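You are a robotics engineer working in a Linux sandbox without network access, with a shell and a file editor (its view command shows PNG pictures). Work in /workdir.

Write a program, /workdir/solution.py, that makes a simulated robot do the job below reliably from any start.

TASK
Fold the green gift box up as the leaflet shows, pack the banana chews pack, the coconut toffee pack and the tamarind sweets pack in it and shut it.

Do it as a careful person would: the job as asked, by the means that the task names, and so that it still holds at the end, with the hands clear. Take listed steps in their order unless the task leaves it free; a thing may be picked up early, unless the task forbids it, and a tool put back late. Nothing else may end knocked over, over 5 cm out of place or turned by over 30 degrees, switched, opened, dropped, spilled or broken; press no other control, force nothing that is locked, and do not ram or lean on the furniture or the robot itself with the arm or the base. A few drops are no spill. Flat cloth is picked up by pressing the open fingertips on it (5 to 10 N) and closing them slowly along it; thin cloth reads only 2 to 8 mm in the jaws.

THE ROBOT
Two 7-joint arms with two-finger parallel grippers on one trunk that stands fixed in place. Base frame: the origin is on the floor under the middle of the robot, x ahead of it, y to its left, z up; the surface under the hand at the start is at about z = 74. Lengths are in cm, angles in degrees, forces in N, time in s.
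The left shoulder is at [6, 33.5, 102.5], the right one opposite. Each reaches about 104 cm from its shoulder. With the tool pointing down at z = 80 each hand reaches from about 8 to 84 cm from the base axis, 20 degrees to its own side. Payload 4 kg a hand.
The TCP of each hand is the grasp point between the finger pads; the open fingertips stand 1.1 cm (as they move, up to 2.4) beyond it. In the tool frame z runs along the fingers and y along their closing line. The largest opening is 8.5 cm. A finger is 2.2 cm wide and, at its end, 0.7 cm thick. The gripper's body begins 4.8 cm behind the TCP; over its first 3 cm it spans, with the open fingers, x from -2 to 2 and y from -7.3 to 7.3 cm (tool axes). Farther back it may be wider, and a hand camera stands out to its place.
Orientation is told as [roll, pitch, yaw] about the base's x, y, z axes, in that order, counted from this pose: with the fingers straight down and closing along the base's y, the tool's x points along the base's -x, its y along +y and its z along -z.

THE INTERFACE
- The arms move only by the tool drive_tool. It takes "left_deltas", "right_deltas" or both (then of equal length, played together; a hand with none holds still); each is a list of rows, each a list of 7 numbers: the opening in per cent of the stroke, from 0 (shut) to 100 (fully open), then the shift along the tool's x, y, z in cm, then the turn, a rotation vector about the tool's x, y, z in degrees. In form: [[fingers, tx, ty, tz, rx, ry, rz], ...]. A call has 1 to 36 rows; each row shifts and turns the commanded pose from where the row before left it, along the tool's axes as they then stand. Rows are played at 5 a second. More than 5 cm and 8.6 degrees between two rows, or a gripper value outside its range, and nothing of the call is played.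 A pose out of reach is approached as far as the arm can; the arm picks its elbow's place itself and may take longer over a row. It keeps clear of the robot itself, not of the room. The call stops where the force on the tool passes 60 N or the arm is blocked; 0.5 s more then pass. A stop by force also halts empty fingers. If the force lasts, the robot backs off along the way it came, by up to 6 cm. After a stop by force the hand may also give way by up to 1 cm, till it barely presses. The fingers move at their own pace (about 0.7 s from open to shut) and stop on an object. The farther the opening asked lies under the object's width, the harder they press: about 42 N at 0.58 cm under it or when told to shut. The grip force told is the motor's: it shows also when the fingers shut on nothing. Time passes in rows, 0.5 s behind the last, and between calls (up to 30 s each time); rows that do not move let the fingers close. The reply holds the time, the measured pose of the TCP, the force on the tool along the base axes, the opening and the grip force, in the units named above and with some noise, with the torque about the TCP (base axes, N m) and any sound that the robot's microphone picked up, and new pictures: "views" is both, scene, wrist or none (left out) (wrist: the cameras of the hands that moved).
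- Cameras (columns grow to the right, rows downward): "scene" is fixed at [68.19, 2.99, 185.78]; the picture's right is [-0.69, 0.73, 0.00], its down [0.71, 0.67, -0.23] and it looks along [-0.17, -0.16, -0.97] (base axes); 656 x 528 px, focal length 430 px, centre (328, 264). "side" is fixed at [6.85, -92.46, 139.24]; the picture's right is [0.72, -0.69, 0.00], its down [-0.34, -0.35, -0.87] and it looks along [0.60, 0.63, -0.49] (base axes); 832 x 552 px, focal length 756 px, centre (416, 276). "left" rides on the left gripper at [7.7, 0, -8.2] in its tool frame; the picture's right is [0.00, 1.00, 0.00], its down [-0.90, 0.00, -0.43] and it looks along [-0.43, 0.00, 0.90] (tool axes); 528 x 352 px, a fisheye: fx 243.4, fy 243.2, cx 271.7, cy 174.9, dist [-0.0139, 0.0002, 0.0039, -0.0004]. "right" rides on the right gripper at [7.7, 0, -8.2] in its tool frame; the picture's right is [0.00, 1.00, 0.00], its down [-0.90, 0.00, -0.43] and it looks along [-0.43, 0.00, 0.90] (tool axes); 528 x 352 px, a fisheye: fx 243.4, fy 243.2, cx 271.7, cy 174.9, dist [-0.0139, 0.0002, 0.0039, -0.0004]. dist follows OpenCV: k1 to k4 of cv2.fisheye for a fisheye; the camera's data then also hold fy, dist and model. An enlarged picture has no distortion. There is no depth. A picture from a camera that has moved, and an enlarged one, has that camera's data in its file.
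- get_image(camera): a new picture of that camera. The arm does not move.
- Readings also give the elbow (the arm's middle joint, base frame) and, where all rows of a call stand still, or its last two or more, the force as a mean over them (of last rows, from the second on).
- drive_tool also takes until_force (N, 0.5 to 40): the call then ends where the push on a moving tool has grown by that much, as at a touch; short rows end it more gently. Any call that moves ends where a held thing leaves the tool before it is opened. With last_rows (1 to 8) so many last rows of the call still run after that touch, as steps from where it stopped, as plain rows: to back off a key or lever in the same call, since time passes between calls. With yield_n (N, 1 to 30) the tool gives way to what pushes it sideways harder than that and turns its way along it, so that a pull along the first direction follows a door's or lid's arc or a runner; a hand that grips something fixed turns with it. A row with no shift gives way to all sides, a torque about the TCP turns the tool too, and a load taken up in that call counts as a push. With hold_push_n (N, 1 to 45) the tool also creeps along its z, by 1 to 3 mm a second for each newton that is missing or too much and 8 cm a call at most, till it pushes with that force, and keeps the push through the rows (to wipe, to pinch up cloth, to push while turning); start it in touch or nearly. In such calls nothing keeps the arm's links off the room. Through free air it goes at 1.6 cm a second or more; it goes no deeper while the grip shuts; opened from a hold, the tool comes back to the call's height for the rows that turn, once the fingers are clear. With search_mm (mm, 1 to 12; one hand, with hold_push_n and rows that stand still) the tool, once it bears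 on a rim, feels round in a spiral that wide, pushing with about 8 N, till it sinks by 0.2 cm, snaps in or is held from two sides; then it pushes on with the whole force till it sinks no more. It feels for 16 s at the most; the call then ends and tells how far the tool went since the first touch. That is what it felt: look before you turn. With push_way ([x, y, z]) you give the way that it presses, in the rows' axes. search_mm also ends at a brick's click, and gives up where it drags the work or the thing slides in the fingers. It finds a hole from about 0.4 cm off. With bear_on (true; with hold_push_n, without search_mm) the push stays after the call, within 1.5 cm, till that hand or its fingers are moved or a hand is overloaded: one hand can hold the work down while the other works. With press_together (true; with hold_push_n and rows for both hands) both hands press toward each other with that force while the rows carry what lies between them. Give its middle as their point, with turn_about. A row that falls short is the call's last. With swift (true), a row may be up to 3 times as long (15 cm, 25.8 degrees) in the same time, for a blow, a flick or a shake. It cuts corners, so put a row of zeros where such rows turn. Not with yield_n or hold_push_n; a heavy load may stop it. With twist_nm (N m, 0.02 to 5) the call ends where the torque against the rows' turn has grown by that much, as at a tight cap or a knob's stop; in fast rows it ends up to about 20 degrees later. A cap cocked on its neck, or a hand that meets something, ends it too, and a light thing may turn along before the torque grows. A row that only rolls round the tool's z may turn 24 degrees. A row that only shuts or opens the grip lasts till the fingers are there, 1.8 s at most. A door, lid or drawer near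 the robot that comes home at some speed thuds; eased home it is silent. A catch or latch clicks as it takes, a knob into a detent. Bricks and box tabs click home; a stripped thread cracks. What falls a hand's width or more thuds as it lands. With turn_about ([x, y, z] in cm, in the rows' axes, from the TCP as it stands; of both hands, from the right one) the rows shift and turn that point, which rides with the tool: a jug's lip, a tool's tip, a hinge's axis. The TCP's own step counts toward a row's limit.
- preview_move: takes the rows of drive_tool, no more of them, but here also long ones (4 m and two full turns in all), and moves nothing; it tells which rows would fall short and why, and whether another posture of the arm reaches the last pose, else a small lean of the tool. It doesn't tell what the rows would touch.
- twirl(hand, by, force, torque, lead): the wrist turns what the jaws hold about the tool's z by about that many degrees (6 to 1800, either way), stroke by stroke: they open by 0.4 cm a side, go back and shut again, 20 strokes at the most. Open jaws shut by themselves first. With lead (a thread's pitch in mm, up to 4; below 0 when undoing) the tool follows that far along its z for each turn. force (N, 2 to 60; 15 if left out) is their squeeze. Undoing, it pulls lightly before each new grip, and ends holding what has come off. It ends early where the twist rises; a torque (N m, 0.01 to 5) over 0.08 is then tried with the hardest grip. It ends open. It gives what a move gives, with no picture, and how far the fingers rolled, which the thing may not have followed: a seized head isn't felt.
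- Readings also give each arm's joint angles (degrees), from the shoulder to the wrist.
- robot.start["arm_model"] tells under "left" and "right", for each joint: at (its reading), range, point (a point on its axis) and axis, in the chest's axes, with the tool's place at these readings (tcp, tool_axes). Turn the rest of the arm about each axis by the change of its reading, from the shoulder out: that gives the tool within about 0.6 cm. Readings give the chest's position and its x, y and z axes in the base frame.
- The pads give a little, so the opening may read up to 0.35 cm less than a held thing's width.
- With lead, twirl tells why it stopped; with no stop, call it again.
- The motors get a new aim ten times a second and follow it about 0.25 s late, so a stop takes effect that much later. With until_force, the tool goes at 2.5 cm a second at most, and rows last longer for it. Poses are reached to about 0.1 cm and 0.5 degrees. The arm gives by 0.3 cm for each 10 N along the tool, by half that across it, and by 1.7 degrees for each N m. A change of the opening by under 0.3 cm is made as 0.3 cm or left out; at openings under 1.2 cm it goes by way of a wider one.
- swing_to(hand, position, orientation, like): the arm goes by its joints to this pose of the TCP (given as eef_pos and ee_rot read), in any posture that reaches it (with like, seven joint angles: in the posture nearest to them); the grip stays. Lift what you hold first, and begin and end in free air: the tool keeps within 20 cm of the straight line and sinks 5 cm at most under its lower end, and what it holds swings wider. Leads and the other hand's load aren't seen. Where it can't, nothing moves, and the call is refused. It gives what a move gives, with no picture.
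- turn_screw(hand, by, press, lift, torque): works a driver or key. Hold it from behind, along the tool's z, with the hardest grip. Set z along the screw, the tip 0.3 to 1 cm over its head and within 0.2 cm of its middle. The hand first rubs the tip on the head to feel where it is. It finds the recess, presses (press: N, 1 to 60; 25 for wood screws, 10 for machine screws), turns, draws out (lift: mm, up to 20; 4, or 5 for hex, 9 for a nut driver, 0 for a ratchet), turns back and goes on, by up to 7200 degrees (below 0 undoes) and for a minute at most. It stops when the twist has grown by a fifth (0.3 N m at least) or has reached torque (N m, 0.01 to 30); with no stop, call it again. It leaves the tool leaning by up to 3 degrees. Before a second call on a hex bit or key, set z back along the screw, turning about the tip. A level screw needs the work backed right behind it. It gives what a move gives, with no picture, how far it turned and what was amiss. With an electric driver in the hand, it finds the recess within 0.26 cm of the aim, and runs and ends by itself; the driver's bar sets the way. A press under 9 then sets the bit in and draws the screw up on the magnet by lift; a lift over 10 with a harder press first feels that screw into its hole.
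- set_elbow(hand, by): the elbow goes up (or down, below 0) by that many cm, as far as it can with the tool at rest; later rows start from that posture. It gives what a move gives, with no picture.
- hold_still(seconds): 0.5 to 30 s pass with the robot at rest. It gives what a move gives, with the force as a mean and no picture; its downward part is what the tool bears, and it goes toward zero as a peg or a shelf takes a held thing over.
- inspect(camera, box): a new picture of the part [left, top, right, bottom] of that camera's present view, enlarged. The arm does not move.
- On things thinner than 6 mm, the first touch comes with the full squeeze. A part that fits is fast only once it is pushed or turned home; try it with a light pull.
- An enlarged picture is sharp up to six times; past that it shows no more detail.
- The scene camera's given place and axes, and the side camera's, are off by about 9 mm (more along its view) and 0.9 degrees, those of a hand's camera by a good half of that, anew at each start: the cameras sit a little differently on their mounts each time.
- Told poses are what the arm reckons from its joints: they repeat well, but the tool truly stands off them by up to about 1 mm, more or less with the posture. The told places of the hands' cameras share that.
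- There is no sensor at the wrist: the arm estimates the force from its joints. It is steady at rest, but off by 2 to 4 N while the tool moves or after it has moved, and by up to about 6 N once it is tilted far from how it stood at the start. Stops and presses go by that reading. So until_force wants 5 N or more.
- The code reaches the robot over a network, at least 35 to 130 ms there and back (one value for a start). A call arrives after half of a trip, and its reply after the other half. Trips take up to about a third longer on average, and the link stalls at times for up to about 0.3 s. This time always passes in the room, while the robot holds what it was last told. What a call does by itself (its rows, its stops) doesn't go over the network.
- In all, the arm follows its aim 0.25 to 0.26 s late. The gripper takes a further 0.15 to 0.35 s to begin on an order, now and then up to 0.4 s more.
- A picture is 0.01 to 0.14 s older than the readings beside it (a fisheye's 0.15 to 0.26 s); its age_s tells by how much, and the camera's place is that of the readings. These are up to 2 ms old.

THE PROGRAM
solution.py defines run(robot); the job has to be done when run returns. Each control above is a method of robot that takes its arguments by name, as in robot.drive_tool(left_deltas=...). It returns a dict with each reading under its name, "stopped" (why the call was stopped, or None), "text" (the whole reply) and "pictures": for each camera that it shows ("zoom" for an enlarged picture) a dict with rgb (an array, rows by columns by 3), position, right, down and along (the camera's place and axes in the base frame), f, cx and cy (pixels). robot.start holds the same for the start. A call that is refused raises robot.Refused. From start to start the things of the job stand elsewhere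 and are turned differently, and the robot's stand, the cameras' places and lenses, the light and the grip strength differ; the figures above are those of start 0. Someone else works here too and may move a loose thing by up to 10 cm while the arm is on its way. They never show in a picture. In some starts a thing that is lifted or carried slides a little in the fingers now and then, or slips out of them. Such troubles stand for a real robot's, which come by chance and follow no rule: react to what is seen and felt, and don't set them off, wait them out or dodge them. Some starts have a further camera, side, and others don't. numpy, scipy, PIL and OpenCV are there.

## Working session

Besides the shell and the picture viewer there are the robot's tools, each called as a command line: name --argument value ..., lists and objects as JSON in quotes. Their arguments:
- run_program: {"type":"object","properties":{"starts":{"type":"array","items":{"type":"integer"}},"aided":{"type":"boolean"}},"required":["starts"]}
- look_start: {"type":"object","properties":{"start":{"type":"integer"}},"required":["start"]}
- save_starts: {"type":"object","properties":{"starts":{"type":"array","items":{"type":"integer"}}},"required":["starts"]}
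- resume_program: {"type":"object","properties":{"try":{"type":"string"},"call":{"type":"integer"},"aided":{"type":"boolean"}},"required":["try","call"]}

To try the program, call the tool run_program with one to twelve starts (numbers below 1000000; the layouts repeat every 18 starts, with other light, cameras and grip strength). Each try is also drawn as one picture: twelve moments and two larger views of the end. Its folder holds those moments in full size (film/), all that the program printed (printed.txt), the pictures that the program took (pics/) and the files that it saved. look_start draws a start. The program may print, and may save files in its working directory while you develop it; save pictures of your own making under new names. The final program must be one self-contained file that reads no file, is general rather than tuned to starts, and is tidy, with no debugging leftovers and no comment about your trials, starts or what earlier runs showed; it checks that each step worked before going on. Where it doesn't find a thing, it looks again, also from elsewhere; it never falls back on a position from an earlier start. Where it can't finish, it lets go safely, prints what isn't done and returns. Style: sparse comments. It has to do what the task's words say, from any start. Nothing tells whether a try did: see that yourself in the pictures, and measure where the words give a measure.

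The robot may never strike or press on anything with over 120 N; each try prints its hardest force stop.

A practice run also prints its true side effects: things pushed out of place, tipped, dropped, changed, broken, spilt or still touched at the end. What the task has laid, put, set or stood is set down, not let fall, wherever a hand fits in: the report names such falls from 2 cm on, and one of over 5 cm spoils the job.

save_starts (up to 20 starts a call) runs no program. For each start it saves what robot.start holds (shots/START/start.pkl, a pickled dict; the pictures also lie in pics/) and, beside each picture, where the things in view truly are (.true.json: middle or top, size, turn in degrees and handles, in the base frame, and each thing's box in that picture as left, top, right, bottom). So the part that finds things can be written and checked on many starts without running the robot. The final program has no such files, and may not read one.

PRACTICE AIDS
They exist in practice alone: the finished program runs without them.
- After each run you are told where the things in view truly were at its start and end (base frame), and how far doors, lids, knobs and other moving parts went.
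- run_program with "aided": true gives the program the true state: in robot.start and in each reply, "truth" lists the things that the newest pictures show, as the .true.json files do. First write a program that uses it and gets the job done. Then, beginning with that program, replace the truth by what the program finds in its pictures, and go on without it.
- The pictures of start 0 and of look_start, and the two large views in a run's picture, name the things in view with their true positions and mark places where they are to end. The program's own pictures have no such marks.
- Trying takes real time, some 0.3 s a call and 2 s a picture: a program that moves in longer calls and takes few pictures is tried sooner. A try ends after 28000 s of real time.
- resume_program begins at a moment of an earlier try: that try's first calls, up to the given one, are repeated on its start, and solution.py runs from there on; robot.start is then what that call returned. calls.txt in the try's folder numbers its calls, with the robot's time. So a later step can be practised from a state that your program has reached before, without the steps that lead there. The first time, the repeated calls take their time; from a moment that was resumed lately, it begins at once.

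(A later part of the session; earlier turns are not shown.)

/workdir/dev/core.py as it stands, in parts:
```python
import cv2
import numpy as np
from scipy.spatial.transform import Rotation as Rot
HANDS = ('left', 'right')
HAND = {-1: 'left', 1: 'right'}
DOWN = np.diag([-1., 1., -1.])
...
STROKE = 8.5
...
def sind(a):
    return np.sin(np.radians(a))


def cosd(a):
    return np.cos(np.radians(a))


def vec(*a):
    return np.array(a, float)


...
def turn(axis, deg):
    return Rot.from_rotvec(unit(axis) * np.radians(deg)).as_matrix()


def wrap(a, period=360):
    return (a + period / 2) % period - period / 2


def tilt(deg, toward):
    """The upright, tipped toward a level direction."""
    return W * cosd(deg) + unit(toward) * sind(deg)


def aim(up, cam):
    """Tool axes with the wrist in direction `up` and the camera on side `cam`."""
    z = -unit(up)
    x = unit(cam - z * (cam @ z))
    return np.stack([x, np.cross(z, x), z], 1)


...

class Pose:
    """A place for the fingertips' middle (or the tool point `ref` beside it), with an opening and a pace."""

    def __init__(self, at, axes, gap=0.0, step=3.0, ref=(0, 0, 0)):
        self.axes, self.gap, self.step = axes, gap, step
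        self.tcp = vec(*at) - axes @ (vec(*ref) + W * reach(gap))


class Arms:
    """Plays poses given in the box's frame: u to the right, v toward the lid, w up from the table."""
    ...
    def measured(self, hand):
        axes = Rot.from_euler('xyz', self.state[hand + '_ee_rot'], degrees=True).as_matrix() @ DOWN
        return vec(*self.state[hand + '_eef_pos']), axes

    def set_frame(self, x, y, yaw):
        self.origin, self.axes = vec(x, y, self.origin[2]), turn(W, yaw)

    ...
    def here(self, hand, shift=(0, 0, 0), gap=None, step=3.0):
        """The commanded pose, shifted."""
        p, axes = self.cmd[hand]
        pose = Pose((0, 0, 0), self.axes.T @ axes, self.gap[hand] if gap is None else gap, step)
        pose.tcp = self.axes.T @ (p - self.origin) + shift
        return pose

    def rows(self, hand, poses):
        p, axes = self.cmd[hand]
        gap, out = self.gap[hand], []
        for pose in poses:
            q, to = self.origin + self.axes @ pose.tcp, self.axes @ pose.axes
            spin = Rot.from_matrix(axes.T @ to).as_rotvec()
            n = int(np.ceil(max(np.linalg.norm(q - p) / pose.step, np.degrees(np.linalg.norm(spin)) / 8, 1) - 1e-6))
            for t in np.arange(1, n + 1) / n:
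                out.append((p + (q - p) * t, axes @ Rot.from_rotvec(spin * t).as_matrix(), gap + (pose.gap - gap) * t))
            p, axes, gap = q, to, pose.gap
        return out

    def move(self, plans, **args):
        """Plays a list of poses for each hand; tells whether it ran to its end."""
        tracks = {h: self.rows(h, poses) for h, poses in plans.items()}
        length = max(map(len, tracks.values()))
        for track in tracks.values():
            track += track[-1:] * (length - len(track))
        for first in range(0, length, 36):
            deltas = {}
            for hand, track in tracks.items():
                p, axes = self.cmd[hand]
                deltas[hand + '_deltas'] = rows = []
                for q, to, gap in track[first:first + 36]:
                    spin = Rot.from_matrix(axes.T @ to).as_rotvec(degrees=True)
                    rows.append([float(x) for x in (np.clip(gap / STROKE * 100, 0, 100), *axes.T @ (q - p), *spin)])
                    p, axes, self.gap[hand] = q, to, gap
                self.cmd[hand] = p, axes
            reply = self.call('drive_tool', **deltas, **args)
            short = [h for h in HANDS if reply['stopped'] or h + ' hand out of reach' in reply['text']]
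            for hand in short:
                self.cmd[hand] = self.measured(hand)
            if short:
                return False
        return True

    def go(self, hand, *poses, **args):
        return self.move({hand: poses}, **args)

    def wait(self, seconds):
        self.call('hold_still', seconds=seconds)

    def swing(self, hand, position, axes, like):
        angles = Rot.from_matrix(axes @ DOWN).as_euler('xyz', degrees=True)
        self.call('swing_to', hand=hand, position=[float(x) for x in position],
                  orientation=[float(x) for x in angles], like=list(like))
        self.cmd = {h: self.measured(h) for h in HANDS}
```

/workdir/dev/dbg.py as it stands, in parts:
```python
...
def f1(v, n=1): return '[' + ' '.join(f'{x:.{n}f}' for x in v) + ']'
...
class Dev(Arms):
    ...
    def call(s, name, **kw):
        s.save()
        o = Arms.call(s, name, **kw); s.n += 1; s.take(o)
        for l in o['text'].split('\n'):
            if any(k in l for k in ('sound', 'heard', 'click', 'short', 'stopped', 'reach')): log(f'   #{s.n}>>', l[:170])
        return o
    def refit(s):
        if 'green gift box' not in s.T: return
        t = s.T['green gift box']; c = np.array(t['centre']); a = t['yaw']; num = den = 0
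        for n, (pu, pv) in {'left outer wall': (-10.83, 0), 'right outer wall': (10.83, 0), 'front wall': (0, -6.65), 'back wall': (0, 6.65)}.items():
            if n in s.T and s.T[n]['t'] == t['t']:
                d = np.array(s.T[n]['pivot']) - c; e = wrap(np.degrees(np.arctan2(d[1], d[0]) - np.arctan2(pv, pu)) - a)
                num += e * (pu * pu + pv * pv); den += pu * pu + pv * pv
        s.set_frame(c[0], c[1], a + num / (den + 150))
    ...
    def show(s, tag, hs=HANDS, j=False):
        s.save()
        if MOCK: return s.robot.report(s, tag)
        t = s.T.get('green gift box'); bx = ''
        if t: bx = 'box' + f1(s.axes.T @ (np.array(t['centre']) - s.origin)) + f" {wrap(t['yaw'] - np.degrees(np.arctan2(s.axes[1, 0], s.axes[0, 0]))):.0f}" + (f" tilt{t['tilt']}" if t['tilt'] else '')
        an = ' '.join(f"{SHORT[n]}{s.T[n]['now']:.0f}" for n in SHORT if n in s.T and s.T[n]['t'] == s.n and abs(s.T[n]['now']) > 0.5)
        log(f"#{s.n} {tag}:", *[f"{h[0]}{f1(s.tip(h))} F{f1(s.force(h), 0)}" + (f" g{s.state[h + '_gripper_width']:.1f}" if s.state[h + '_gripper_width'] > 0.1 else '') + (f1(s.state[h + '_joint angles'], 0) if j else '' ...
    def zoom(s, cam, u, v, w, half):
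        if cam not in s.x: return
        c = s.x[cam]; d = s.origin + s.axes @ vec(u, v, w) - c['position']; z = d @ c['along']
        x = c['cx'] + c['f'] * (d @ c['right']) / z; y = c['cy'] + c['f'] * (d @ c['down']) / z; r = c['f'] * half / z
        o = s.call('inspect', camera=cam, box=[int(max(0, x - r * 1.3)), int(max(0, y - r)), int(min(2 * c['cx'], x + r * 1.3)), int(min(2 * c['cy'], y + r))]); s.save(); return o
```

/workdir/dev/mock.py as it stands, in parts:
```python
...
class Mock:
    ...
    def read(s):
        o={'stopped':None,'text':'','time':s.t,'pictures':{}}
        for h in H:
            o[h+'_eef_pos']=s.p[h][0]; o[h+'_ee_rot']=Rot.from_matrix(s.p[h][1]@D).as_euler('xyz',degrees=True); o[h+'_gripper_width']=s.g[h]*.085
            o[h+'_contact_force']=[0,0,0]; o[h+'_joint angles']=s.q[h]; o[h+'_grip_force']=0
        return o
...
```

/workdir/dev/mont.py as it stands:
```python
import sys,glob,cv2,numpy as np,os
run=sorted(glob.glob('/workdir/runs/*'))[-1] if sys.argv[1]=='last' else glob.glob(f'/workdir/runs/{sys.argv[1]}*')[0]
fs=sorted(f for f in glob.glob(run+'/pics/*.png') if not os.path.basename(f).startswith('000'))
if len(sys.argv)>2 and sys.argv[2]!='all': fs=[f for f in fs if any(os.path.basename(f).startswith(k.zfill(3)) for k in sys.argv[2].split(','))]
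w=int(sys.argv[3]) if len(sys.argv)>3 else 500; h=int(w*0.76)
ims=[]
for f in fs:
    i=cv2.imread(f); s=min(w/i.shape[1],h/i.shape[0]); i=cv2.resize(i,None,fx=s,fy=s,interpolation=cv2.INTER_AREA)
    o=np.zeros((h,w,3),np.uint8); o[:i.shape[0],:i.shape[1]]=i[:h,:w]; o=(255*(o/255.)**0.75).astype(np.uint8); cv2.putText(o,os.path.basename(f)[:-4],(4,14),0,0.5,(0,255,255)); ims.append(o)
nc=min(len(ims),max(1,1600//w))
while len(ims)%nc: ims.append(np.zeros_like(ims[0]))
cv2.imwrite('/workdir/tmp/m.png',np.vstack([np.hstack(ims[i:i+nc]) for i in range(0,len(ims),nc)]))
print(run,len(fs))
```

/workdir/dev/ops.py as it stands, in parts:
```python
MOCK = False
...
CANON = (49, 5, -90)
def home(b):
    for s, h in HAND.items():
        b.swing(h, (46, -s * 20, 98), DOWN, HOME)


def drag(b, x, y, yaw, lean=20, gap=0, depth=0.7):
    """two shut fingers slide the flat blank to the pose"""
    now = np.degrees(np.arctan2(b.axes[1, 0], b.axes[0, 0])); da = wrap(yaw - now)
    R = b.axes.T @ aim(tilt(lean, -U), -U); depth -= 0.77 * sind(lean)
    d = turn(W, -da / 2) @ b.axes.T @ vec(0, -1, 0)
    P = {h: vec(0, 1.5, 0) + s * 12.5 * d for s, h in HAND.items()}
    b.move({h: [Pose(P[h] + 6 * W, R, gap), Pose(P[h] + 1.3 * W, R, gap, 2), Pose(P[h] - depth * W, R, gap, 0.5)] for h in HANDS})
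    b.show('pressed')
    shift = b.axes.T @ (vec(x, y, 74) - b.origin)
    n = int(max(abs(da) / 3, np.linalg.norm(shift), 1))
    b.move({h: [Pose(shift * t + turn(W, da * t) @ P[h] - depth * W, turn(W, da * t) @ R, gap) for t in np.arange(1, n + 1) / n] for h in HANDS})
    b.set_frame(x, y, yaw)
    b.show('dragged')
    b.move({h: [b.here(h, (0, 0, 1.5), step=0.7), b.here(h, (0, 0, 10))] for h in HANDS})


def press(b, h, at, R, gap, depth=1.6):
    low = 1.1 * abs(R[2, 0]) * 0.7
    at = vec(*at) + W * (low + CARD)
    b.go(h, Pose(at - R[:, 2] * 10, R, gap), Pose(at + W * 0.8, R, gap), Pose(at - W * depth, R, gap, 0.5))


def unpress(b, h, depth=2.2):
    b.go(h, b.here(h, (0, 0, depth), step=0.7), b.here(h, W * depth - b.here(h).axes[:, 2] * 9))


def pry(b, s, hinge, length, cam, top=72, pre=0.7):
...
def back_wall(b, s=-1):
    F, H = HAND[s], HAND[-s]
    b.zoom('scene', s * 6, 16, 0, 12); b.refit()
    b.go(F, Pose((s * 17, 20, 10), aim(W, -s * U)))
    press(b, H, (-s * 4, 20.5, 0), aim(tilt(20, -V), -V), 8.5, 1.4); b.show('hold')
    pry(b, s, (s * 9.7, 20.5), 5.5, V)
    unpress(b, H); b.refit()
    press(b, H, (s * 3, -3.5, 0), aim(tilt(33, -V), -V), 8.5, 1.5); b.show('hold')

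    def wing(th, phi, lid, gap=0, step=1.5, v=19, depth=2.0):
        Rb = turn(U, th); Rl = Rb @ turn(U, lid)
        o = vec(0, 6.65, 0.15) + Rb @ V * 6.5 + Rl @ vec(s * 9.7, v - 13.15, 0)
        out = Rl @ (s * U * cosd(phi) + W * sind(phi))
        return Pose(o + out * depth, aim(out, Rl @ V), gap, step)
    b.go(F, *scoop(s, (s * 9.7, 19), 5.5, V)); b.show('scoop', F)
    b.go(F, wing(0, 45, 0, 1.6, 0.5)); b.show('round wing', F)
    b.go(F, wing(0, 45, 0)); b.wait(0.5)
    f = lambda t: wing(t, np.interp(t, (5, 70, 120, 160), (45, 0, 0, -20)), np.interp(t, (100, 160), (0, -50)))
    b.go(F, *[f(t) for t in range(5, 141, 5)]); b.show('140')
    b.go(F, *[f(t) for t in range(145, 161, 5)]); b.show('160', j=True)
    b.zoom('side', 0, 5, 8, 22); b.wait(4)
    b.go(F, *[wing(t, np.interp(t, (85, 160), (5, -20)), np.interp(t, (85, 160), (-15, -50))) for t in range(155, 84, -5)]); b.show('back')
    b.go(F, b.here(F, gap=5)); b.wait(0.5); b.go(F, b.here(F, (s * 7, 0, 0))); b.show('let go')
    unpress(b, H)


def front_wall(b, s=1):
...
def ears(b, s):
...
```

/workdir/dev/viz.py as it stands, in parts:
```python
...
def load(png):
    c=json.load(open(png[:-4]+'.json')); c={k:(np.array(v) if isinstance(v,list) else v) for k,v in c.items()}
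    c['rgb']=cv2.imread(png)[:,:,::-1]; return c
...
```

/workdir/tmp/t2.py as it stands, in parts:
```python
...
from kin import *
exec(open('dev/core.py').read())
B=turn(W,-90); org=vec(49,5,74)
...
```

View /workdir/tmp/m.png

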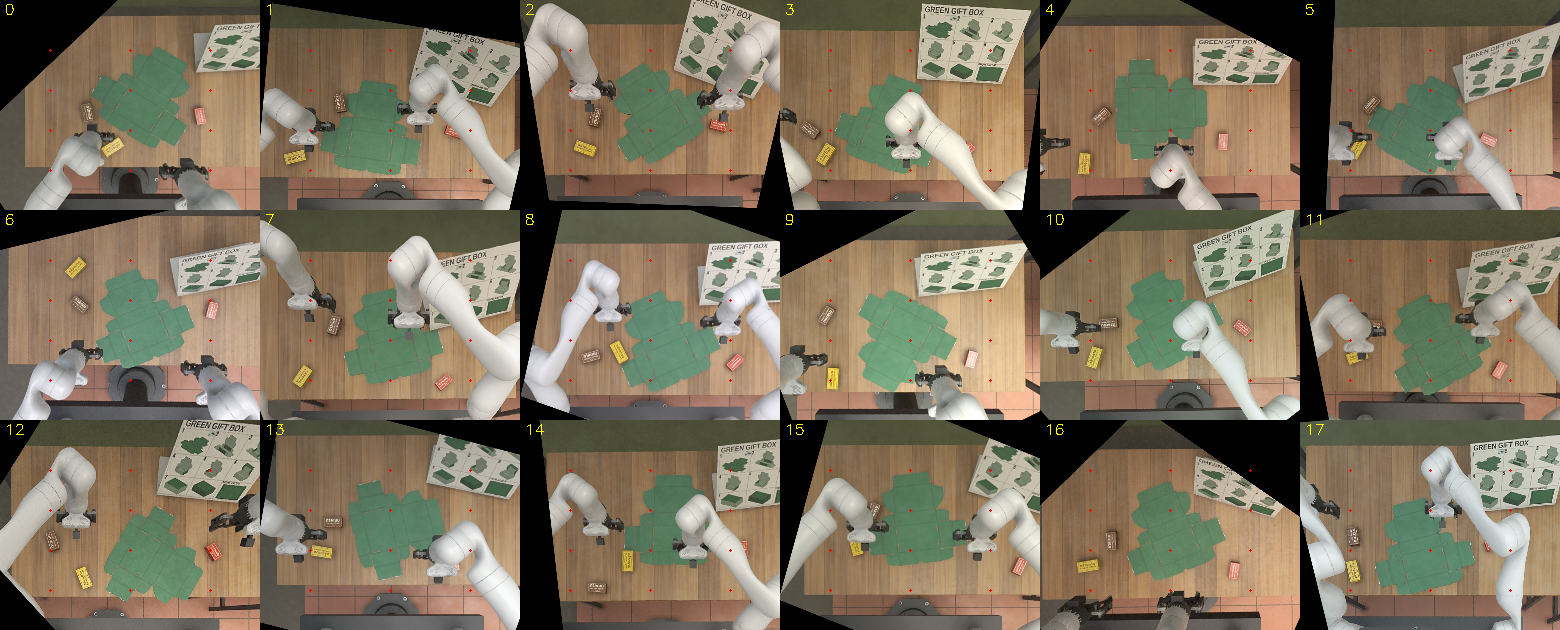

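```bash
cd /workdir; grep -h '>>' runs/*/log.txt | sed 's/^ *#[0-9]*>> //' | sed 's/[0-9.]\+/N/g' | sort | uniq -c | sort -rn | head -20; python3 - <<'E'
import pickle
st=pickle.load(open('/workdir/runs/021_start16/states.pkl','rb'))
for k,v in st.items():
    if v['o'].get('stopped'): print(k, v['o']['text'][:900]); print(v['o'].keys()); break
E
for k in 0 1 2 3 4 5 6 7 8 9 10 11 12 13 14 15 16 17; do python3 -c "
import json;c=json.load(open('shots/$k/pics/000_scene.json'));print($k,[round(x) for x in c['position']],round(c['f']),end='; ')"; done
```

```text
     10 right hand out of reach, approached as far as the arm can: row N (row N: joint N, N at its end (N is at the shoulder); short by N cm and N degrees)
      4 right hand out of reach, approached as far as the arm can: row N (row N: the arm would meet the other arm; short by N cm and N degrees)
      3 stopped in row N (right hand): the held thing left the tool; the commanded pose is now the measured one
      3 stopped in row N (left hand): the held thing left the tool; the commanded pose is now the measured one
      3 stopped in row N (left hand): the force on the tool passed its limit at N N (the readings are from after the stop); the commanded pose is now the measured one
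      3 right hand out of reach, approached as far as the arm can: row N (row N: joint N at its end (N is at the shoulder); short by N cm and N degrees)
      2 left hand out of reach, approached as far as the arm can: row N (row N: the arm would meet the other arm; short by N cm and N degrees)
      2 left hand out of reach, approached as far as the arm can: row N (row N: joint N at its end (N is at the shoulder); short by N cm and N degrees)
      2    >> right hand out of reach, approached as far as the arm can: row N (row N: the arm would meet the other arm; short by N cm and N degrees)
      1 stopped in row N (right hand): the force on the tool passed its limit at N N (the readings are from after the stop); the commanded pose is now the measured one
      1    >> stopped in row N (left hand): the held thing left the tool; the commanded pose is now the measured one
      1    >> right hand out of reach, approached as far as the arm can: row N (row N: joint N, N at its end (N is at the shoulder); short by N cm and N degrees)
      1    >> left hand out of reach, approached as far as the arm can: row N (row N: joint N, N at its end (N is at the shoulder); short by N cm and N degrees)
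21 time: 33.9
left_eef_pos: [46.0, 19.98, 98.04]
left_ee_rot: [0.0, 0.1, 0.1]
left_contact_force: [-0.2, -1.6, -1.0]
left_torque: [0.23, -0.19, 0.02]
left_gripper_width: 8.51
left_grip_force: 0.1
left_joint angles: [-11.8, 24.5, -42.4, 95.1, 17.7, 67.4, 144.9]
left_elbow: [22.6, 37.19, 140.88]
right_eef_pos: [55.05, -2.56, 76.65]
right_ee_rot: [0.7, -0.7, 20.6]
right_contact_force: [-0.5, -1.3, -0.3]
right_torque: [0.01, 0.09, 0.16]
right_gripper_width: 0.0
right_grip_force: 29.9
right_joint angles: [13.3, 58.7, -36.2, 77.0, 37.1, 55.4, 143.6]
right_elbow: [40.9, -25.41, 124.68]
right joints allow a turn about the tool's z of: [360.0, -40.0]
chest position: [-0.01, 0.0, 102.47]
chest axes: [[1.0, 0.0, 0.0], [0.0, 1.0, 0.0], [0.0, 0.0, 1.0]]
stops so far: 1, the hardest at 60 N
stopped in row 4 (right hand): the force on the tool passed its limit at 60 N (the readings are from after the stop
dict_keys(['stopped', 'text', 'time', 'left_eef_pos', 'left_ee_rot', 'left_contact_force', 'left_torque', 'left_gripper_width', 'left_grip_force', 'left_joint angles', 'left_elbow', 'right_eef_pos', 'right_ee_rot', 'right_contact_force', 'right_torque', 'right_gripper_width', 'right_grip_force', 'right_joint angles', 'right_elbow', "right joints allow a turn about the tool's z of", 'chest position', 'chest axes', 'stops so far', 'stopped in row 4 (right hand)'])
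0 [68, 3, 186] 430; 1 [31, 2, 193] 600; 2 [13, -1, 184] 639; 3 [18, 1, 187] 604; 4 [60, -9, 192] 492; 5 [45, 1, 190] 489; 6 [73, -6, 192] 482; 7 [6, -10, 186] 496; 8 [12, 2, 220] 725; 9 [69, 7, 188] 526; 10 [44, -16, 192] 479; 11 [37, 13, 190] 450; 12 [17, 25, 183] 463; 13 [36, 1, 188] 543; 14 [7, -18, 217] 725; 15 [30, -4, 188] 549; 16 [79, -27, 184] 563; 17 [-4, -15, 218] 725; 
```

```bash
cd /workdir; python3 - <<'E'
s=open('dev/core.py').read()
a=s.index('    def move(self'); b=s.index('    def go(self')
s=s[:a]+'''    def move(self, plans, **args):
        """Plays a list of poses for each hand; tells whether it ran to its end."""
        tracks = {h: self.rows(h, poses) for h, poses in plans.items()}
        length = max(map(len, tracks.values()))
        tracks = {h: track + track[-1:] * (length - len(track)) for h, track in tracks.items()}
        while any(tracks.values()):
            deltas = {}
            for hand, track in tracks.items():
                p, axes = self.cmd[hand]
                deltas[hand + '_deltas'] = rows = []
                for q, to, gap in track[:36]:
                    spin = Rot.from_matrix(axes.T @ to).as_rotvec(degrees=True)
                    rows.append([float(x) for x in (np.clip(gap / STROKE * 100, 0, 100), *axes.T @ (q - p), *spin)])
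                    p, axes, self.gap[hand] = q, to, gap
                self.cmd[hand] = p, axes
            reply = self.call('drive_tool', **deltas, **args)
            parted = re.search(r'stopped in row (\\d+).*left the tool', reply['text'])
            if parted:
                # Fingers coming off the card end the call too: take up both hands' aims again.
                tracks = {h: track[int(parted[1]) - 1:] for h, track in tracks.items()}
                length = max(map(len, tracks.values()))
                for hand in HANDS:
                    track = tracks.get(hand) or [(*self.cmd[hand], self.gap[hand])] * length
                    self.cmd[hand] = self.measured(hand)
                    tracks[hand] = between((*self.cmd[hand], track[0][2]), track[0], 3) + track[1:]
                continue
            short = [h for h in HANDS if reply['stopped'] or h + ' hand out of reach' in reply['text']]
            for hand in short:
                self.cmd[hand] = self.measured(hand)
            if short:
                return False
            tracks = {h: track[36:] for h, track in tracks.items()}
        return True

'''+s[b:]
a=s.index('    def rows(self'); b=s.index('    def move(self')
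s=s[:a]+'''    def rows(self, hand, poses):
        track = [(*self.cmd[hand], self.gap[hand])]
        for pose in poses:
            p, axes, _ = track[-1]
            q, to = self.origin + self.axes @ pose.tcp, self.axes @ pose.axes
            steps = max(np.linalg.norm(q - p) / pose.step, np.degrees(Rot.from_matrix(axes.T @ to).magnitude()) / 8, 1)
            track += between(track[-1], (q, to, pose.gap), int(np.ceil(steps - 1e-6)))
        return track[1:]

'''+s[b:]
s=s.replace('''class Pose:''','''def between(start, end, steps):
    """Even steps from one (position, axes, opening) to another."""
    spin = Rot.from_matrix(start[1].T @ end[1]).as_rotvec()
    return [(start[0] + (end[0] - start[0]) * t, start[1] @ Rot.from_rotvec(spin * t).as_matrix(),
             start[2] + (end[2] - start[2]) * t) for t in np.arange(1, steps + 1) / steps]


class Pose:''').replace('import cv2\n','import re\n\nimport cv2\n')
open('dev/core.py','w').write(s)

s=open('dev/dbg.py').read()
s=s.replace("    def refit(s):","""    def move(s, plans, soft=False, **kw):
        ok = Arms.move(s, plans, **kw)
        if not ok and not soft and not kw: s.show('FAILED', j=True); s.zoom('side', 0, 0, 4, 25); s.zoom('scene', 0, 0, 4, 25); raise RuntimeError('move failed')
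        return ok
    def pack(s, key):
        t = next(t for n, t in s.T.items() if key in n); return (*t['centre'][:2], t['yaw'])
    def where(s): return s.origin[0], s.origin[1], np.degrees(np.arctan2(s.axes[1, 0], s.axes[0, 0]))
    def refit(s):""")
open('dev/dbg.py','w').write(s)

s=open('dev/ops.py').read()
a=s.index('def drag('); b=s.index('def press(')
s=s[:a]+'''SIZES = {'banana': (10, 5), 'coconut': (9, 4.8), 'tamarind': (8, 4.6)}


def inward(b, s, along=U):
    """of the two senses of a direction, the one the wrist of side s can turn the camera to"""
    return along if (b.axes @ along) @ vec(-0.35, s, 0) > 0 else -along


def grab(b, s, key):
    h, width = HAND[s], SIZES[key][1]
    b.set_frame(*b.pack(key)); R = aim(W, inward(b, s))
    b.go(h, Pose((0, 0, 10), R, 8.5, 4), Pose((0, 0, 3.5), R, 8.5), Pose((0, 0, 0.9), R, 8, 1.5), Pose((0, 0, 0.7), R, width - 0.5), Pose((0, 0, 0.7), R, width - 0.5))
    b.wait(0.5); b.show('grabbed', h)
    b.go(h, b.here(h, W * 3, step=1.5))


def park(b, s, key, x, y):
    h, width = HAND[s], SIZES[key][1]
    grab(b, s, key)
    b.set_frame(x, y, 0); R = aim(W, -U)
    b.go(h, Pose((0, 0, 3.7), R, width - 0.5), Pose((0, 0, 0.7), R, width - 0.5, 1), Pose((0, 0, 0.9), R, width + 2.5))
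    b.go(h, b.here(h), b.here(h, W * 10))


def drag(b, x, y, yaw, gain=1.65, depth=0.5):
    """two shut fingers slide the flat blank toward the pose"""
    da = wrap(yaw - b.where()[2]); shift = b.axes.T @ (vec(x, y, 74) - b.origin)
    k = min(1, 25 / max(abs(da), 1e-3), 7 / max(np.linalg.norm(shift), 1e-3)) * gain
    da, shift = da * k, shift * k
    R = b.axes.T @ DOWN
    d = turn(W, -da / 2) @ b.axes.T @ vec(0, -1, 0)
    P = {h: vec(0, 1.5, 0) - shift * 0.2 + s * 14.5 * d for s, h in HAND.items()}
    b.move({h: [Pose(P[h] + 6 * W, R, 0, 4), Pose(P[h] + 1.3 * W, R, 0, 2), Pose(P[h] - depth * W, R, 0, 0.5)] for h in HANDS})
    b.show('pressed')
    n = int(max(abs(da) / 4, np.linalg.norm(shift) / 1.2, 1))
    b.move({h: [Pose(shift * t + turn(W, da * t) @ P[h] - depth * W, R) for t in np.arange(1, n + 1) / n] for h in HANDS})
    b.move({h: [b.here(h, (0, 0, 1.5), step=0.7), b.here(h, (0, 0, 10))] for h in HANDS})
    b.zoom('scene', 0, 8, 0, 22); b.show(f'dragged by {f1(shift)} {da:.0f}'); b.refit()


def settle(b, x, y, yaw):
    for _ in range(12):
        p = b.where()
        if np.hypot(p[0] - x, p[1] - y) < 1.5 and abs(wrap(p[2] - yaw)) < 3: return
        drag(b, x, y, yaw)


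'''+s[b:]
s=s.replace("""    b.go(F, Pose((s * 17, 20, 10), aim(W, -s * U)))
""","""    b.go(F, Pose((s * 17, 20, 10), aim(W, -s * U)))
""")
open('dev/ops.py','w').write(s)
E
cat > dev/a2.py <<'E'


def run(robot):
    b = Dev(robot); b.refit()
    home(b)
    if MOCK: b.set_frame(*CANON)
    else:
        b.zoom('scene', 0, 8, 0, 45)
        park(b, -1, 'banana', 42, 46); park(b, -1, 'coconut', 56, 46); park(b, 1, 'tamarind', 42, -38)
        home(b); b.refit(); b.zoom('scene', 0, 8, 0, 22); b.refit()
        settle(b, *CANON)
    b.show('canon', j=True)
    back_wall(b); b.show('back', j=True)
    front_wall(b)
    b.zoom('scene', 0, 0, 0, 20); b.show('walls', j=True)
    ears(b, 1); b.zoom('scene', 0, 0, 0, 20); b.show('ears', j=True)
    ears(b, -1); b.zoom('scene', 0, 0, 0, 20); b.show('ears', j=True)
E
dev/mk ops.py a2.py; python3 dev/mock.py 2>&1 | grep -v ': *$'
```

```text
  30s scoop: table 1.1 llink
  80s scoop: table 1.1 rlink
  82s round ear: right j4=143
  89s 150: table 0.7 rblock right j4=143
  97s back: table 0.7 rblock
 100s let go: table 0.7 rblock
 144s hold: left j7=158
```

run_program --starts '[16]' --aided true

```text
start 16: the program ran to its end; ended at 252 s after 101 calls; force stops 0; side effects: none; picture: runs/023_start16/film.png
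truly, at the start (base frame, cm): green gift box middle [52.9, -4.0, 74.1], turned -69.0 degrees; banana chews pack middle [44.2, 39.0, 75.1], turned -81.0 degrees; green gift box inside top [53.2, -3.9, 74.3], turned -69.0 degrees; coconut toffee pack middle [56.3, 27.6, 75.1], turned 3.0 degrees; tamarind sweets pack middle [40.9, -32.8, 75.1], turned -10.0 degrees; green gift box left inner wall middle [45.3, 15.8, 74.1], turned to 0.0 degrees (shut 90.0, open 0.0); green gift box left wall top middle [46.6, 12.5, 74.1], turned to 0.0 degrees (shut 90.0, open 0.0); green gift box front wall middle [43.6, -7.5, 74.1], turned to 0.0 degrees (shut 90.0, open 0.0); green gift box right front ear middle [48.6, -20.1, 74.1], turned to -0.0 degrees (shut 90.0, open 0.0); green gift box left outer wall middle [47.8, 9.2, 74.1], turned to 0.0 degrees (shut 90.0, open 0.0); green gift box left front ear middle [38.9, 5.1, 74.1], turned to -0.0 degrees (shut 90.0, open 0.0); green gift box right outer wall middle [57.9, -17.2, 74.1], turned to 0.0 degrees (shut 90.0, open 0.0); green gift box left back ear middle [57.2, 12.1, 74.1], turned to 0.0 degrees (shut 90.0, open 0.0); green gift box right wall top middle [59.2, -20.5, 74.1], turned to 0.0 degrees (shut 90.0, open 0.0); green gift box right inner wall middle [60.4, -23.8, 74.1], turned to 0.0 degrees (shut 90.0, open 0.0); green gift box back wall middle [62.1, -0.5, 74.1], turned to -0.0 degrees (shut 90.0, open 0.0)
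truly, at the end (base frame, cm): green gift box middle [49.5, 5.2, 74.1], turned -90.0 degrees; banana chews pack middle [42.1, 46.1, 75.1], turned 180.0 degrees; green gift box inside top [49.9, 5.2, 74.3], turned -90.0 degrees; coconut toffee pack middle [56.1, 46.1, 75.1], turned 0.0 degrees; tamarind sweets pack middle [41.9, -38.1, 75.1], turned 0.0 degrees; green gift box front wall middle [42.3, 5.2, 77.3], turned to 81.4 degrees (shut 90.0, open 0.0); green gift box right front ear middle [45.2, -5.4, 77.7], turned to 87.6 degrees (shut 90.0, open 0.0); green gift box left wall top middle [49.6, 22.8, 74.2], turned to 0.5 degrees (shut 90.0, open 0.0); green gift box left inner wall middle [49.6, 26.4, 74.2], turned to -0.0 degrees (shut 90.0, open 0.0); green gift box left back ear middle [54.3, 15.8, 78.1], turned to 86.5 degrees (shut 90.0, open 0.0); green gift box right back ear middle [54.2, -5.4, 78.1], turned to 88.6 degrees (shut 90.0, open 0.0); green gift box left front ear middle [45.4, 15.7, 77.7], turned to 88.7 degrees (shut 90.0, open 0.0); green gift box left outer wall middle [49.5, 19.3, 74.2], turned to 0.0 degrees (shut 90.0, open 0.0); green gift box back wall middle [57.1, 5.1, 77.3], turned to 71.8 degrees (shut 90.0, open 0.0); green gift box left lid wing middle [61.8, 17.2, 85.9], turned to 4.0 degrees (shut 90.0, open 0.0); green gift box lid middle [61.8, 5.1, 85.7], turned to -16.4 degrees (shut 90.0, open 0.0)
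truly, parts that move: green gift box left inner wall turns from 90 (shut) to 0 (open) degrees: 0 at the start, 0 to 0 on the way, -0 at the end; green gift box left wall top turns from 90 (shut) to 0 (open) degrees: 0 at the start, 0 to 0.6 on the way, 0.5 at the end; green gift box front wall turns from 90 (shut) to 0 (open) degrees: 0 at the start, 0 to 148.4 on the way, 81.4 at the end; green gift box right front ear turns from 90 (shut) to 0 (open) degrees: -0 at the start, -34.1 to 151.1 on the way, 87.6 at the end; green gift box left outer wall turns from 90 (shut) to 0 (open) degrees: 0 at the start, 0 to 0 on the way, 0 at the end; green gift box left front ear turns from 90 (shut) to 0 (open) degrees: -0 at the start, -33.6 to 153.1 on the way, 88.7 at the end; green gift box right outer wall turns from 90 (shut) to 0 (open) degrees: 0 at the start, -0.1 to 0 on the way, 0 at the end; green gift box left back ear turns from 90 (shut) to 0 (open) degrees: 0 at the start, -50.8 to 149.5 on the way, 86.5 at the end
```

```bash
cd /workdir; dev/lg; python3 dev/mont.py last all 320
```

```text
#5 grabbed: l[-0.0 0.1 0.8] F[2 0 2] g5.0 box[43.8 1.9 0.1] 12 
#10 grabbed: l[0.0 0.0 0.8] F[-1 -0 -1] g4.8 box[-5.0 -31.4 0.1] -72 
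#15 grabbed: r[0.1 -0.0 0.8] F[0 1 0] g4.6 box[6.8 30.4 0.1] -59 
#22 pressed: l[-12.0 3.8 0.2] F[-2 -3 15] r[16.7 -0.6 0.2] F[-1 -4 12] box[0.0 0.0 0.1] 0 
#25 dragged by [-11.5 -0.5 0.0] -25: l[-20.8 8.0 9.5] F[1 -2 0] r[3.4 -7.9 9.5] F[-1 -1 -1] box[-7.9 -0.6 0.1] -16 RT1
#26 pressed: l[-13.9 1.9 0.2] F[-1 -4 15] r[15.1 1.5 0.2] F[0 -4 16] box[0.0 0.0 0.1] 0 RT1
#29 dragged by [-3.0 -0.6 0.0] -8: l[-16.5 3.1 9.5] F[3 -1 -1] r[12.2 -1.2 9.4] F[-1 1 -1] box[-1.9 -0.2 0.2] -5 LT1 RT1
#29 canon: l[-14.8 2.1 9.5] F[3 -0 -1][-8 40 -38 96 29 54 139] r[14.2 0.2 9.4] F[-1 1 -1][6 42 -37 92 29 56 127] box[0.0 0.0 0.2] 0 LT1 RT1
#32 hold: l[-16.9 20.0 10.0] F[1 1 1] r[4.0 20.7 0.5] F[2 -6 17] g8.6 box[-0.1 0.1 0.2] 0 LT1
#33 in e=-0.04: l[-15.8 20.6 -0.0] F[-9 -3 3] box[-0.1 0.1 0.2] 0 LT1
#34    72: l[-12.2 20.6 5.1] F[-4 -2 9] box[-0.1 0.1 0.2] 0 LT1 LW69
#36    off: l[-14.8 20.4 8.6] F[2 -1 -0] box[-0.1 0.1 0.2] 0 LT1 LW35
#38 hold: l[-14.7 20.3 8.6] F[2 0 -2] r[-3.0 -3.4 0.7] F[6 -5 31] g8.6 box[0.0 0.0 0.1] 0 LT1 LW35
#39 scoop: l[-10.7 18.9 3.5] F[3 -2 1] g7.0 box[0.0 0.0 0.1] 0 LT1 LW35
#40 round wing: l[-11.0 18.9 1.5] F[4 -1 1] g1.6 box[0.0 0.0 0.1] 0 LT1 LW37
#43 140: l[-11.6 0.5 10.3] F[3 4 6] g0.3 r[-3.1 -3.3 0.7] F[4 -3 30] g8.6 box[-0.0 0.1 0.1] -1 FW1 BW135 LID-25 LBE-1 LT1 LW-9
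#44 160: l[-11.6 -0.7 9.1] F[-3 3 19] g0.4[-44 92 -60 76 -7 76 141] r[-3.1 -3.3 0.7] F[4 -3 30] g8.6[60 51 -3 101 73 33 53] box[-0.0 0.1 0.1] -1 FW1 BW148 LID-33 LBE-28 LT1 LW-18
#47 back: l[-11.6 9.0 12.2] F[1 -2 2] g0.3 r[-3.1 -3.3 0.7] F[4 -3 30] g8.6 box[-0.0 0.1 0.1] -1 FW1 BW86 LID-16 LBE-24 LT1 LW5
#50 let go: l[-18.9 9.1 12.0] F[1 0 1] g5.0 r[-3.1 -3.3 0.7] F[4 -3 30] g8.6 box[-0.0 0.1 0.1] -1 FW1 BW83 LID-16 LBE-24 LT1 LW4
#51 back: l[-18.9 9.1 12.0] F[2 -0 1] g5.0[-51 88 -53 77 -26 69 108] r[-3.0 -8.3 8.9] F[-1 1 2] g8.5[61 39 -9 105 63 41 61] box[-0.0 0.1 0.1] 0 FW1 BW83 LID-16 LBE-24 LT1 LW4
#55 hold: l[-1.8 -8.5 0.3] F[-2 -5 35] g8.6 r[22.0 -9.1 11.9] F[-2 -0 -0] box[0.0 0.0 0.2] 0 BW83 LBE-24 LT1 RT1
#56 in e=-0.09: r[17.3 -9.4 -0.1] F[13 -0 7] box[0.0 0.0 0.2] 0 BW83 LBE-24 LT1 RBE-24 RT1
#57    72: r[13.2 -9.4 5.7] F[7 -3 12] box[0.0 0.0 0.2] 0 BW83 LT1 RFE69 RBE-24 RT1
#59    off: r[15.9 -9.5 9.2] F[-1 -0 -1] box[0.0 0.0 0.2] 0 BW83 LT1 RFE35 RBE-24 RT1
#61 hold: l[-0.8 1.9 0.3] F[-3 -9 32] g8.6 r[16.0 -9.4 9.2] F[-1 -1 -1] box[0.0 0.0 0.1] -0 BW82 LID-16 LBE-24 LT1 RFE35 RBE-24 RT1
#62 scoop: r[11.6 -10.3 3.5] F[-1 2 -3] g7.1 box[0.0 0.0 0.1] -0 BW82 LID-16 LBE-24 LT1 RFE35 RBE-24 RT1
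#63 round ear: r[12.3 -10.2 1.7] F[-1 2 -2] g1.6 box[0.0 0.0 0.1] -0 BW82 LID-16 LBE-24 LT1 RFE35 RBE-24 RT1
#66 150: l[-0.8 1.9 0.3] F[-3 -7 31] g8.6 r[12.5 -4.3 3.2] F[-2 -3 2] g0.3 box[-0.0 0.1 0.1] 1 FW148 BW82 LID-16 LFE-30 LBE-24 RFE-34 RBE-24 RT1
#68 back: l[-0.8 2.0 0.3] F[-2 -7 31] g8.6 r[13.0 -6.8 3.7] F[-4 1 1] g0.3 box[-0.0 0.1 0.1] 1 FW85 BW82 LID-16 LFE-16 LBE-24 RFE2 RBE-24 RT1
#71 let go: l[-0.7 2.0 0.2] F[-3 -7 32] g8.6 r[19.9 -6.8 5.4] F[-3 2 -3] g4.0 box[-0.0 0.1 0.1] 1 FW85 BW82 LID-16 LFE-16 LBE-24 RFE2 RBE-24 RT1
#73 walls: l[-1.0 0.9 9.7] F[3 -3 -1] g8.5[7 45 -44 94 43 54 114] r[19.9 -6.7 5.4] F[-3 1 -2] g4.0[-62 96 -64 111 10 35 113] box[-0.0 0.1 0.1] 1 FW85 BW82 LID-16 LBE-24 LW4 RFE2 RT1
#76 hold: l[-2.8 -0.5 0.3] F[-2 -6 26] g7.3 r[24.1 -3.0 11.9] F[-2 1 -2] box[0.0 0.0 0.1] 0 FW85 BW82 LID-16 LFE-16 LBE-24 LT1 RFE2 RT1
#78 ear 1 -1: r[6.8 -3.4 1.0] F[-1 3 -2] box[0.0 0.0 0.1] 0 FW82 BW82 LFE-16 LBE-24 LT1 RFE151 RBE-24 RT1
#80    off: r[17.7 -0.5 10.0] F[-1 0 -2] box[0.0 0.0 0.1] 0 FW81 BW82 LFE-16 LBE-24 RFE88 RBE-24 RT1
#82 ear 1 1: r[6.7 3.6 0.9] F[-1 1 -1] box[0.1 0.0 0.1] 0 FW81 BW79 LFE-16 LBE-24 RFE88 RBE153 RT1
#84    off: r[17.8 0.5 10.0] F[-2 0 -2] box[0.1 0.0 0.1] 0 FW81 BW79 LFE-16 LBE-24 RFE88 RBE89
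   #85>> stopped in row 5 (left hand): the held thing left the tool; the commanded pose is now the measured one
#87 ears: l[-3.0 -1.5 10.2] F[2 -1 -1] g7.0[5 41 -45 99 42 52 113] r[17.7 0.5 10.2] F[-2 1 -3][-43 71 -79 106 43 42 138] box[0.1 0.0 0.1] 0 FW81 BW79 LID-16 LFE-16 LW4 RFE88 RBE89
#90 hold: l[-23.9 -3.1 12.0] F[2 0 1] r[2.9 -0.5 0.3] F[3 -2 21] g7.2 box[0.0 0.0 0.1] 0 FW81 BW79 LID-16 LFE-16 RFE88 RBE89
#92 ear -1 -1: l[-6.8 -3.5 1.1] F[2 -1 -1] box[0.0 0.0 0.1] 0 FW81 BW79 LFE153 LBE-24 RFE88 RBE89
#94    off: l[-17.7 -0.5 10.1] F[1 -1 -0] box[-0.1 -0.0 0.1] 0 FW81 BW79 LFE89 LBE-24 LW4 RFE88 RBE89
#96 ear -1 1: l[-6.7 3.6 1.1] F[1 -0 0] box[-0.1 -0.0 0.1] 0 FW81 BW72 LFE89 LBE150 LW4 RFE88 RBE89
#98    off: l[-17.8 0.5 10.1] F[2 0 1] box[-0.1 0.1 0.1] 0 FW81 BW72 LFE89 LBE86 LW4 RFE88 RBE89
   #99>> stopped in row 5 (right hand): the held thing left the tool; the commanded pose is now the measured one
#101 ears: l[-17.7 0.5 10.1] F[2 -1 1][-56 75 -82 103 40 53 151] r[3.0 -1.5 10.2] F[-1 0 -0] g7.1[15 51 -52 86 49 63 102] box[-0.1 0.1 0.1] 0 FW81 BW72 LID-16 LFE89 LBE86 LW4 RFE88 RBE89
/workdir/runs/023_start16 12
```

```bash
cd /workdir; cat >> dev/ops.py <<'E'


def side(b, s):
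    F, H = HAND[s], HAND[-s]
    b.zoom('scene', s * 12, 0, 0, 9); b.refit()
    b.move({F: [Pose((s * 26, 0, 12), aim(W, -V))], H: [Pose((-s * 8, 0, 14), aim(tilt(10, -s * U), s * U - V), 3)]})
    press(b, H, (-s * 3.5, 0, 0), aim(tilt(18, -s * U), s * U), 3, 1.5); b.show('hold', j=True)
    pry(b, s, (s * 18, 0), 6.3, -V)

    def jaws(x, w, gap, lean, step=1.0):
        """(x, w): the tip of the inner finger's pad"""
        across = vec(s * cosd(lean), 0, -sind(lean))
        return Pose(vec(s * x, 0, w) + across * gap / 2, aim(tilt(lean, s * U), -V), gap, step)
    b.go(F, jaws(27, 6, 0, 50, 3), jaws(25.5, 1.3, 0, 50, 2), jaws(21.8, 1.4, 0, 50)); b.show('under', F)
    b.go(F, jaws(18.5, 5, 0, 50)); b.show('lifted', F)
    b.go(F, jaws(15.5, 3.6, 0, 50)); b.show('outer', F)
    b.go(F, jaws(13.2, 4.4, 0, 50), jaws(11.2, 4.6, 0, 50)); b.show('up', F); b.wait(3)
    b.go(F, jaws(11.6, 5.5, 2, 46), jaws(11.4, 7.2, 5, 42)); b.show('corner', F)
    b.go(F, jaws(9, 7.8, 5.5, 40)); b.show('over', F)
    b.go(F, jaws(6.6, 7.4, 5.6, 36)); b.show('over', F)
    b.zoom('side', s * 8, 0, 5, 14)
    b.go(F, jaws(6.6, 5.8, 5.0, 26), jaws(7.1, 4.2, 4.15, 16)); b.show('down', F)
    b.go(F, jaws(8.2, 3.0, 2.9, 7), jaws(9.2, 2.4, 1.8, 0)); b.show('down', F)
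    b.go(F, jaws(10.0, 2.4, 1.0, 0), jaws(10.4, 2.4, 0.2, 0)); b.wait(1); b.show('squeeze', F)
    b.zoom('side', s * 8, 0, 5, 14)
    b.go(F, b.here(F, -0.4 * W)); b.show('pulled down', F); b.wait(3)
    b.go(F, jaws(9, 2.4, 3, 0)); b.wait(0.5); b.show('open', F)
    b.go(F, jaws(9, 10, 3, 0, 2), jaws(20, 13, 0, 0, 3))
    unpress(b, H)
    b.zoom('side', s * 8, 0, 5, 14)
E
cat > dev/a3.py <<'E'

RESUME = '023_start16'
def run(robot):
    b = Dev(robot)
    if MOCK: b.set_frame(*CANON); home(b); b.x['an'] = dict(FW=85, BW=80, LID=-16, LFE=90, RFE=90, LBE=90, RBE=90)
    side(b, -1); b.show('done', j=True)
    side(b, 1); b.show('done', j=True)
E
dev/mk ops.py a3.py; python3 dev/mock.py 2>&1 | grep -v ': *$'; tail -3 runs/023_start16/calls.txt
```

```text
   5s hold: | r base~follower:-0.1 FW~link:0.8 table~follower:-0.0
   9s in e=-0.90: | l LI~follower:0.8 | r base~follower:-0.1 FW~link:0.8 table~follower:-0.0
  13s    72: | r base~follower:-0.1 FW~link:0.8 table~follower:-0.0
  16s    off: | r base~follower:-0.1 FW~link:0.8 table~follower:-0.0
  19s under: left j7=161 | r base~follower:-0.1 FW~link:0.8 table~follower:-0.0
  20s lifted: left j7=159 | r base~follower:-0.1 FW~link:0.8 table~follower:-0.0
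  22s outer: left j7=158 | r base~follower:-0.1 FW~link:0.8 table~follower:-0.0
  24s up: | r base~follower:-0.1 FW~link:0.8 table~follower:-0.0
  28s corner: | r base~follower:-0.1 FW~link:0.8 table~follower:-0.0
  29s over: | r base~follower:-0.1 FW~link:0.8 table~follower:-0.0
  30s over: | r base~follower:-0.1 FW~link:0.8 table~follower:-0.0
  31s down: | r base~follower:-0.1 FW~link:0.8 table~follower:-0.0
  32s down: hands 1.3 link/cam | l LFE~link:0.8 LBE~link:0.7 | r base~follower:-0.1 FW~link:0.8 table~follower:-0.0
  34s squeeze: hands 1.8 link/cam | l LFE~follower:0.5 LBE~link:0.4 | r base~follower:-0.1 FW~link:0.8 table~follower:-0.0
  35s pulled down: hands 2.2 link/cam | l LFE~link:0.2 LBE~link:0.2 | r base~follower:-0.1 FW~link:0.8 table~follower:-0.0
  39s open: hands 1.5 link/cam | r base~follower:-0.1 FW~link:0.8 table~follower:-0.0
  43s done: hands 2.0 link/cam
  49s hold: | l base~follower:-0.1 FW~link:0.8 table~follower:-0.0
  53s in e=-0.90: | l base~follower:-0.1 FW~link:0.8 table~follower:-0.0 | r RI~follower:0.8
  57s    72: | l base~follower:-0.1 FW~link:0.8 table~follower:-0.0
  60s    off: | l base~follower:-0.1 FW~link:0.8 table~follower:-0.0
  63s under: | l base~follower:-0.1 FW~link:0.8 table~follower:-0.0 right j7=158
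  64s lifted: | l base~follower:-0.1 FW~link:0.8 table~follower:-0.0
  66s outer: | l base~follower:-0.1 FW~link:0.8 table~follower:-0.0
  68s up: | l base~follower:-0.1 FW~link:0.8 table~follower:-0.0
  72s corner: | l base~follower:-0.1 FW~link:0.8 table~follower:-0.0
  73s over: | l base~follower:-0.1 FW~link:0.8 table~follower:-0.0
  74s over: | l base~follower:-0.1 FW~link:0.8 table~follower:-0.0
  75s down: | l base~follower:-0.1 FW~link:0.8 table~follower:-0.0
  76s down: hands 1.3 cam/link | l base~follower:-0.1 FW~link:0.8 table~follower:-0.0 | r RFE~link:0.8 RBE~link:0.7
  78s squeeze: hands 1.8 cam/link | l base~follower:-0.1 FW~link:0.8 table~follower:-0.0 | r RFE~link:0.4 RBE~link:0.3
  79s pulled down: hands 2.2 cam/link | l base~follower:-0.1 FW~link:0.8 table~follower:-0.0 | r RFE~link:0.2 RBE~link:0.2
  83s open: hands 1.5 cam/link | l base~follower:-0.1 FW~link:0.8 table~follower:-0.0
  87s done: hands 2.0 cam/link
99 250.2 s drive_tool
100 251.8 s drive_tool
101 251.9 s inspect
```

```bash
cd /workdir; sed -i 's/press(b, H, (-s \* 3.5, 0, 0), aim(tilt(18, -s \* U), s \* U), 3, 1.5)/press(b, H, (-s * 4, 0, 0), aim(tilt(21, -s * U), s * U), 2, 1.5)/; s/jaws(8.2, 3.0, 2.9, 7), jaws(9.2, 2.4, 1.8, 0)/jaws(8.2, 3.2, 2.9, 7), jaws(9.2, 2.9, 1.8, 0)/; s/jaws(10.0, 2.4, 1.0, 0), jaws(10.4, 2.4, 0.2, 0)/jaws(10.0, 2.9, 1.0, 0), jaws(10.4, 2.9, 0.2, 0)/; s/jaws(9, 2.4, 3, 0)/jaws(9, 2.9, 3, 0)/' dev/ops.py; dev/mk ops.py a3.py; python3 dev/mock.py 2>&1 | grep -v ': *$' | sed 's/base~follower:-0.. //; s/table~follower:-\?0..//' | grep -v '| [lr] *$' | head -12
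```

```text
   5s hold: | r FW~link:0.7 RFE~palm:0.3 RBE~palm:0.2 
   9s in e=-0.90: | l LI~follower:0.8 | r FW~link:0.7 RFE~palm:0.3 RBE~palm:0.2 
  13s    72: | r FW~link:0.7 RFE~palm:0.3 RBE~palm:0.2 
  16s    off: | r FW~link:0.7 RFE~palm:0.3 RBE~palm:0.2 
  19s under: left j7=161 | r FW~link:0.7 RFE~palm:0.3 RBE~palm:0.2 
  20s lifted: left j7=159 | r FW~link:0.7 RFE~palm:0.3 RBE~palm:0.2 
  22s outer: left j7=158 | r FW~link:0.7 RFE~palm:0.3 RBE~palm:0.2 
  24s up: | r FW~link:0.7 RFE~palm:0.3 RBE~palm:0.2 
  28s corner: | r FW~link:0.7 RFE~palm:0.3 RBE~palm:0.2 
  29s over: | r FW~link:0.7 RFE~palm:0.3 RBE~palm:0.2 
  30s over: | r FW~link:0.7 RFE~palm:0.3 RBE~palm:0.2 
  31s down: | r FW~link:0.7 RFE~palm:0.3 RBE~palm:0.2 
```

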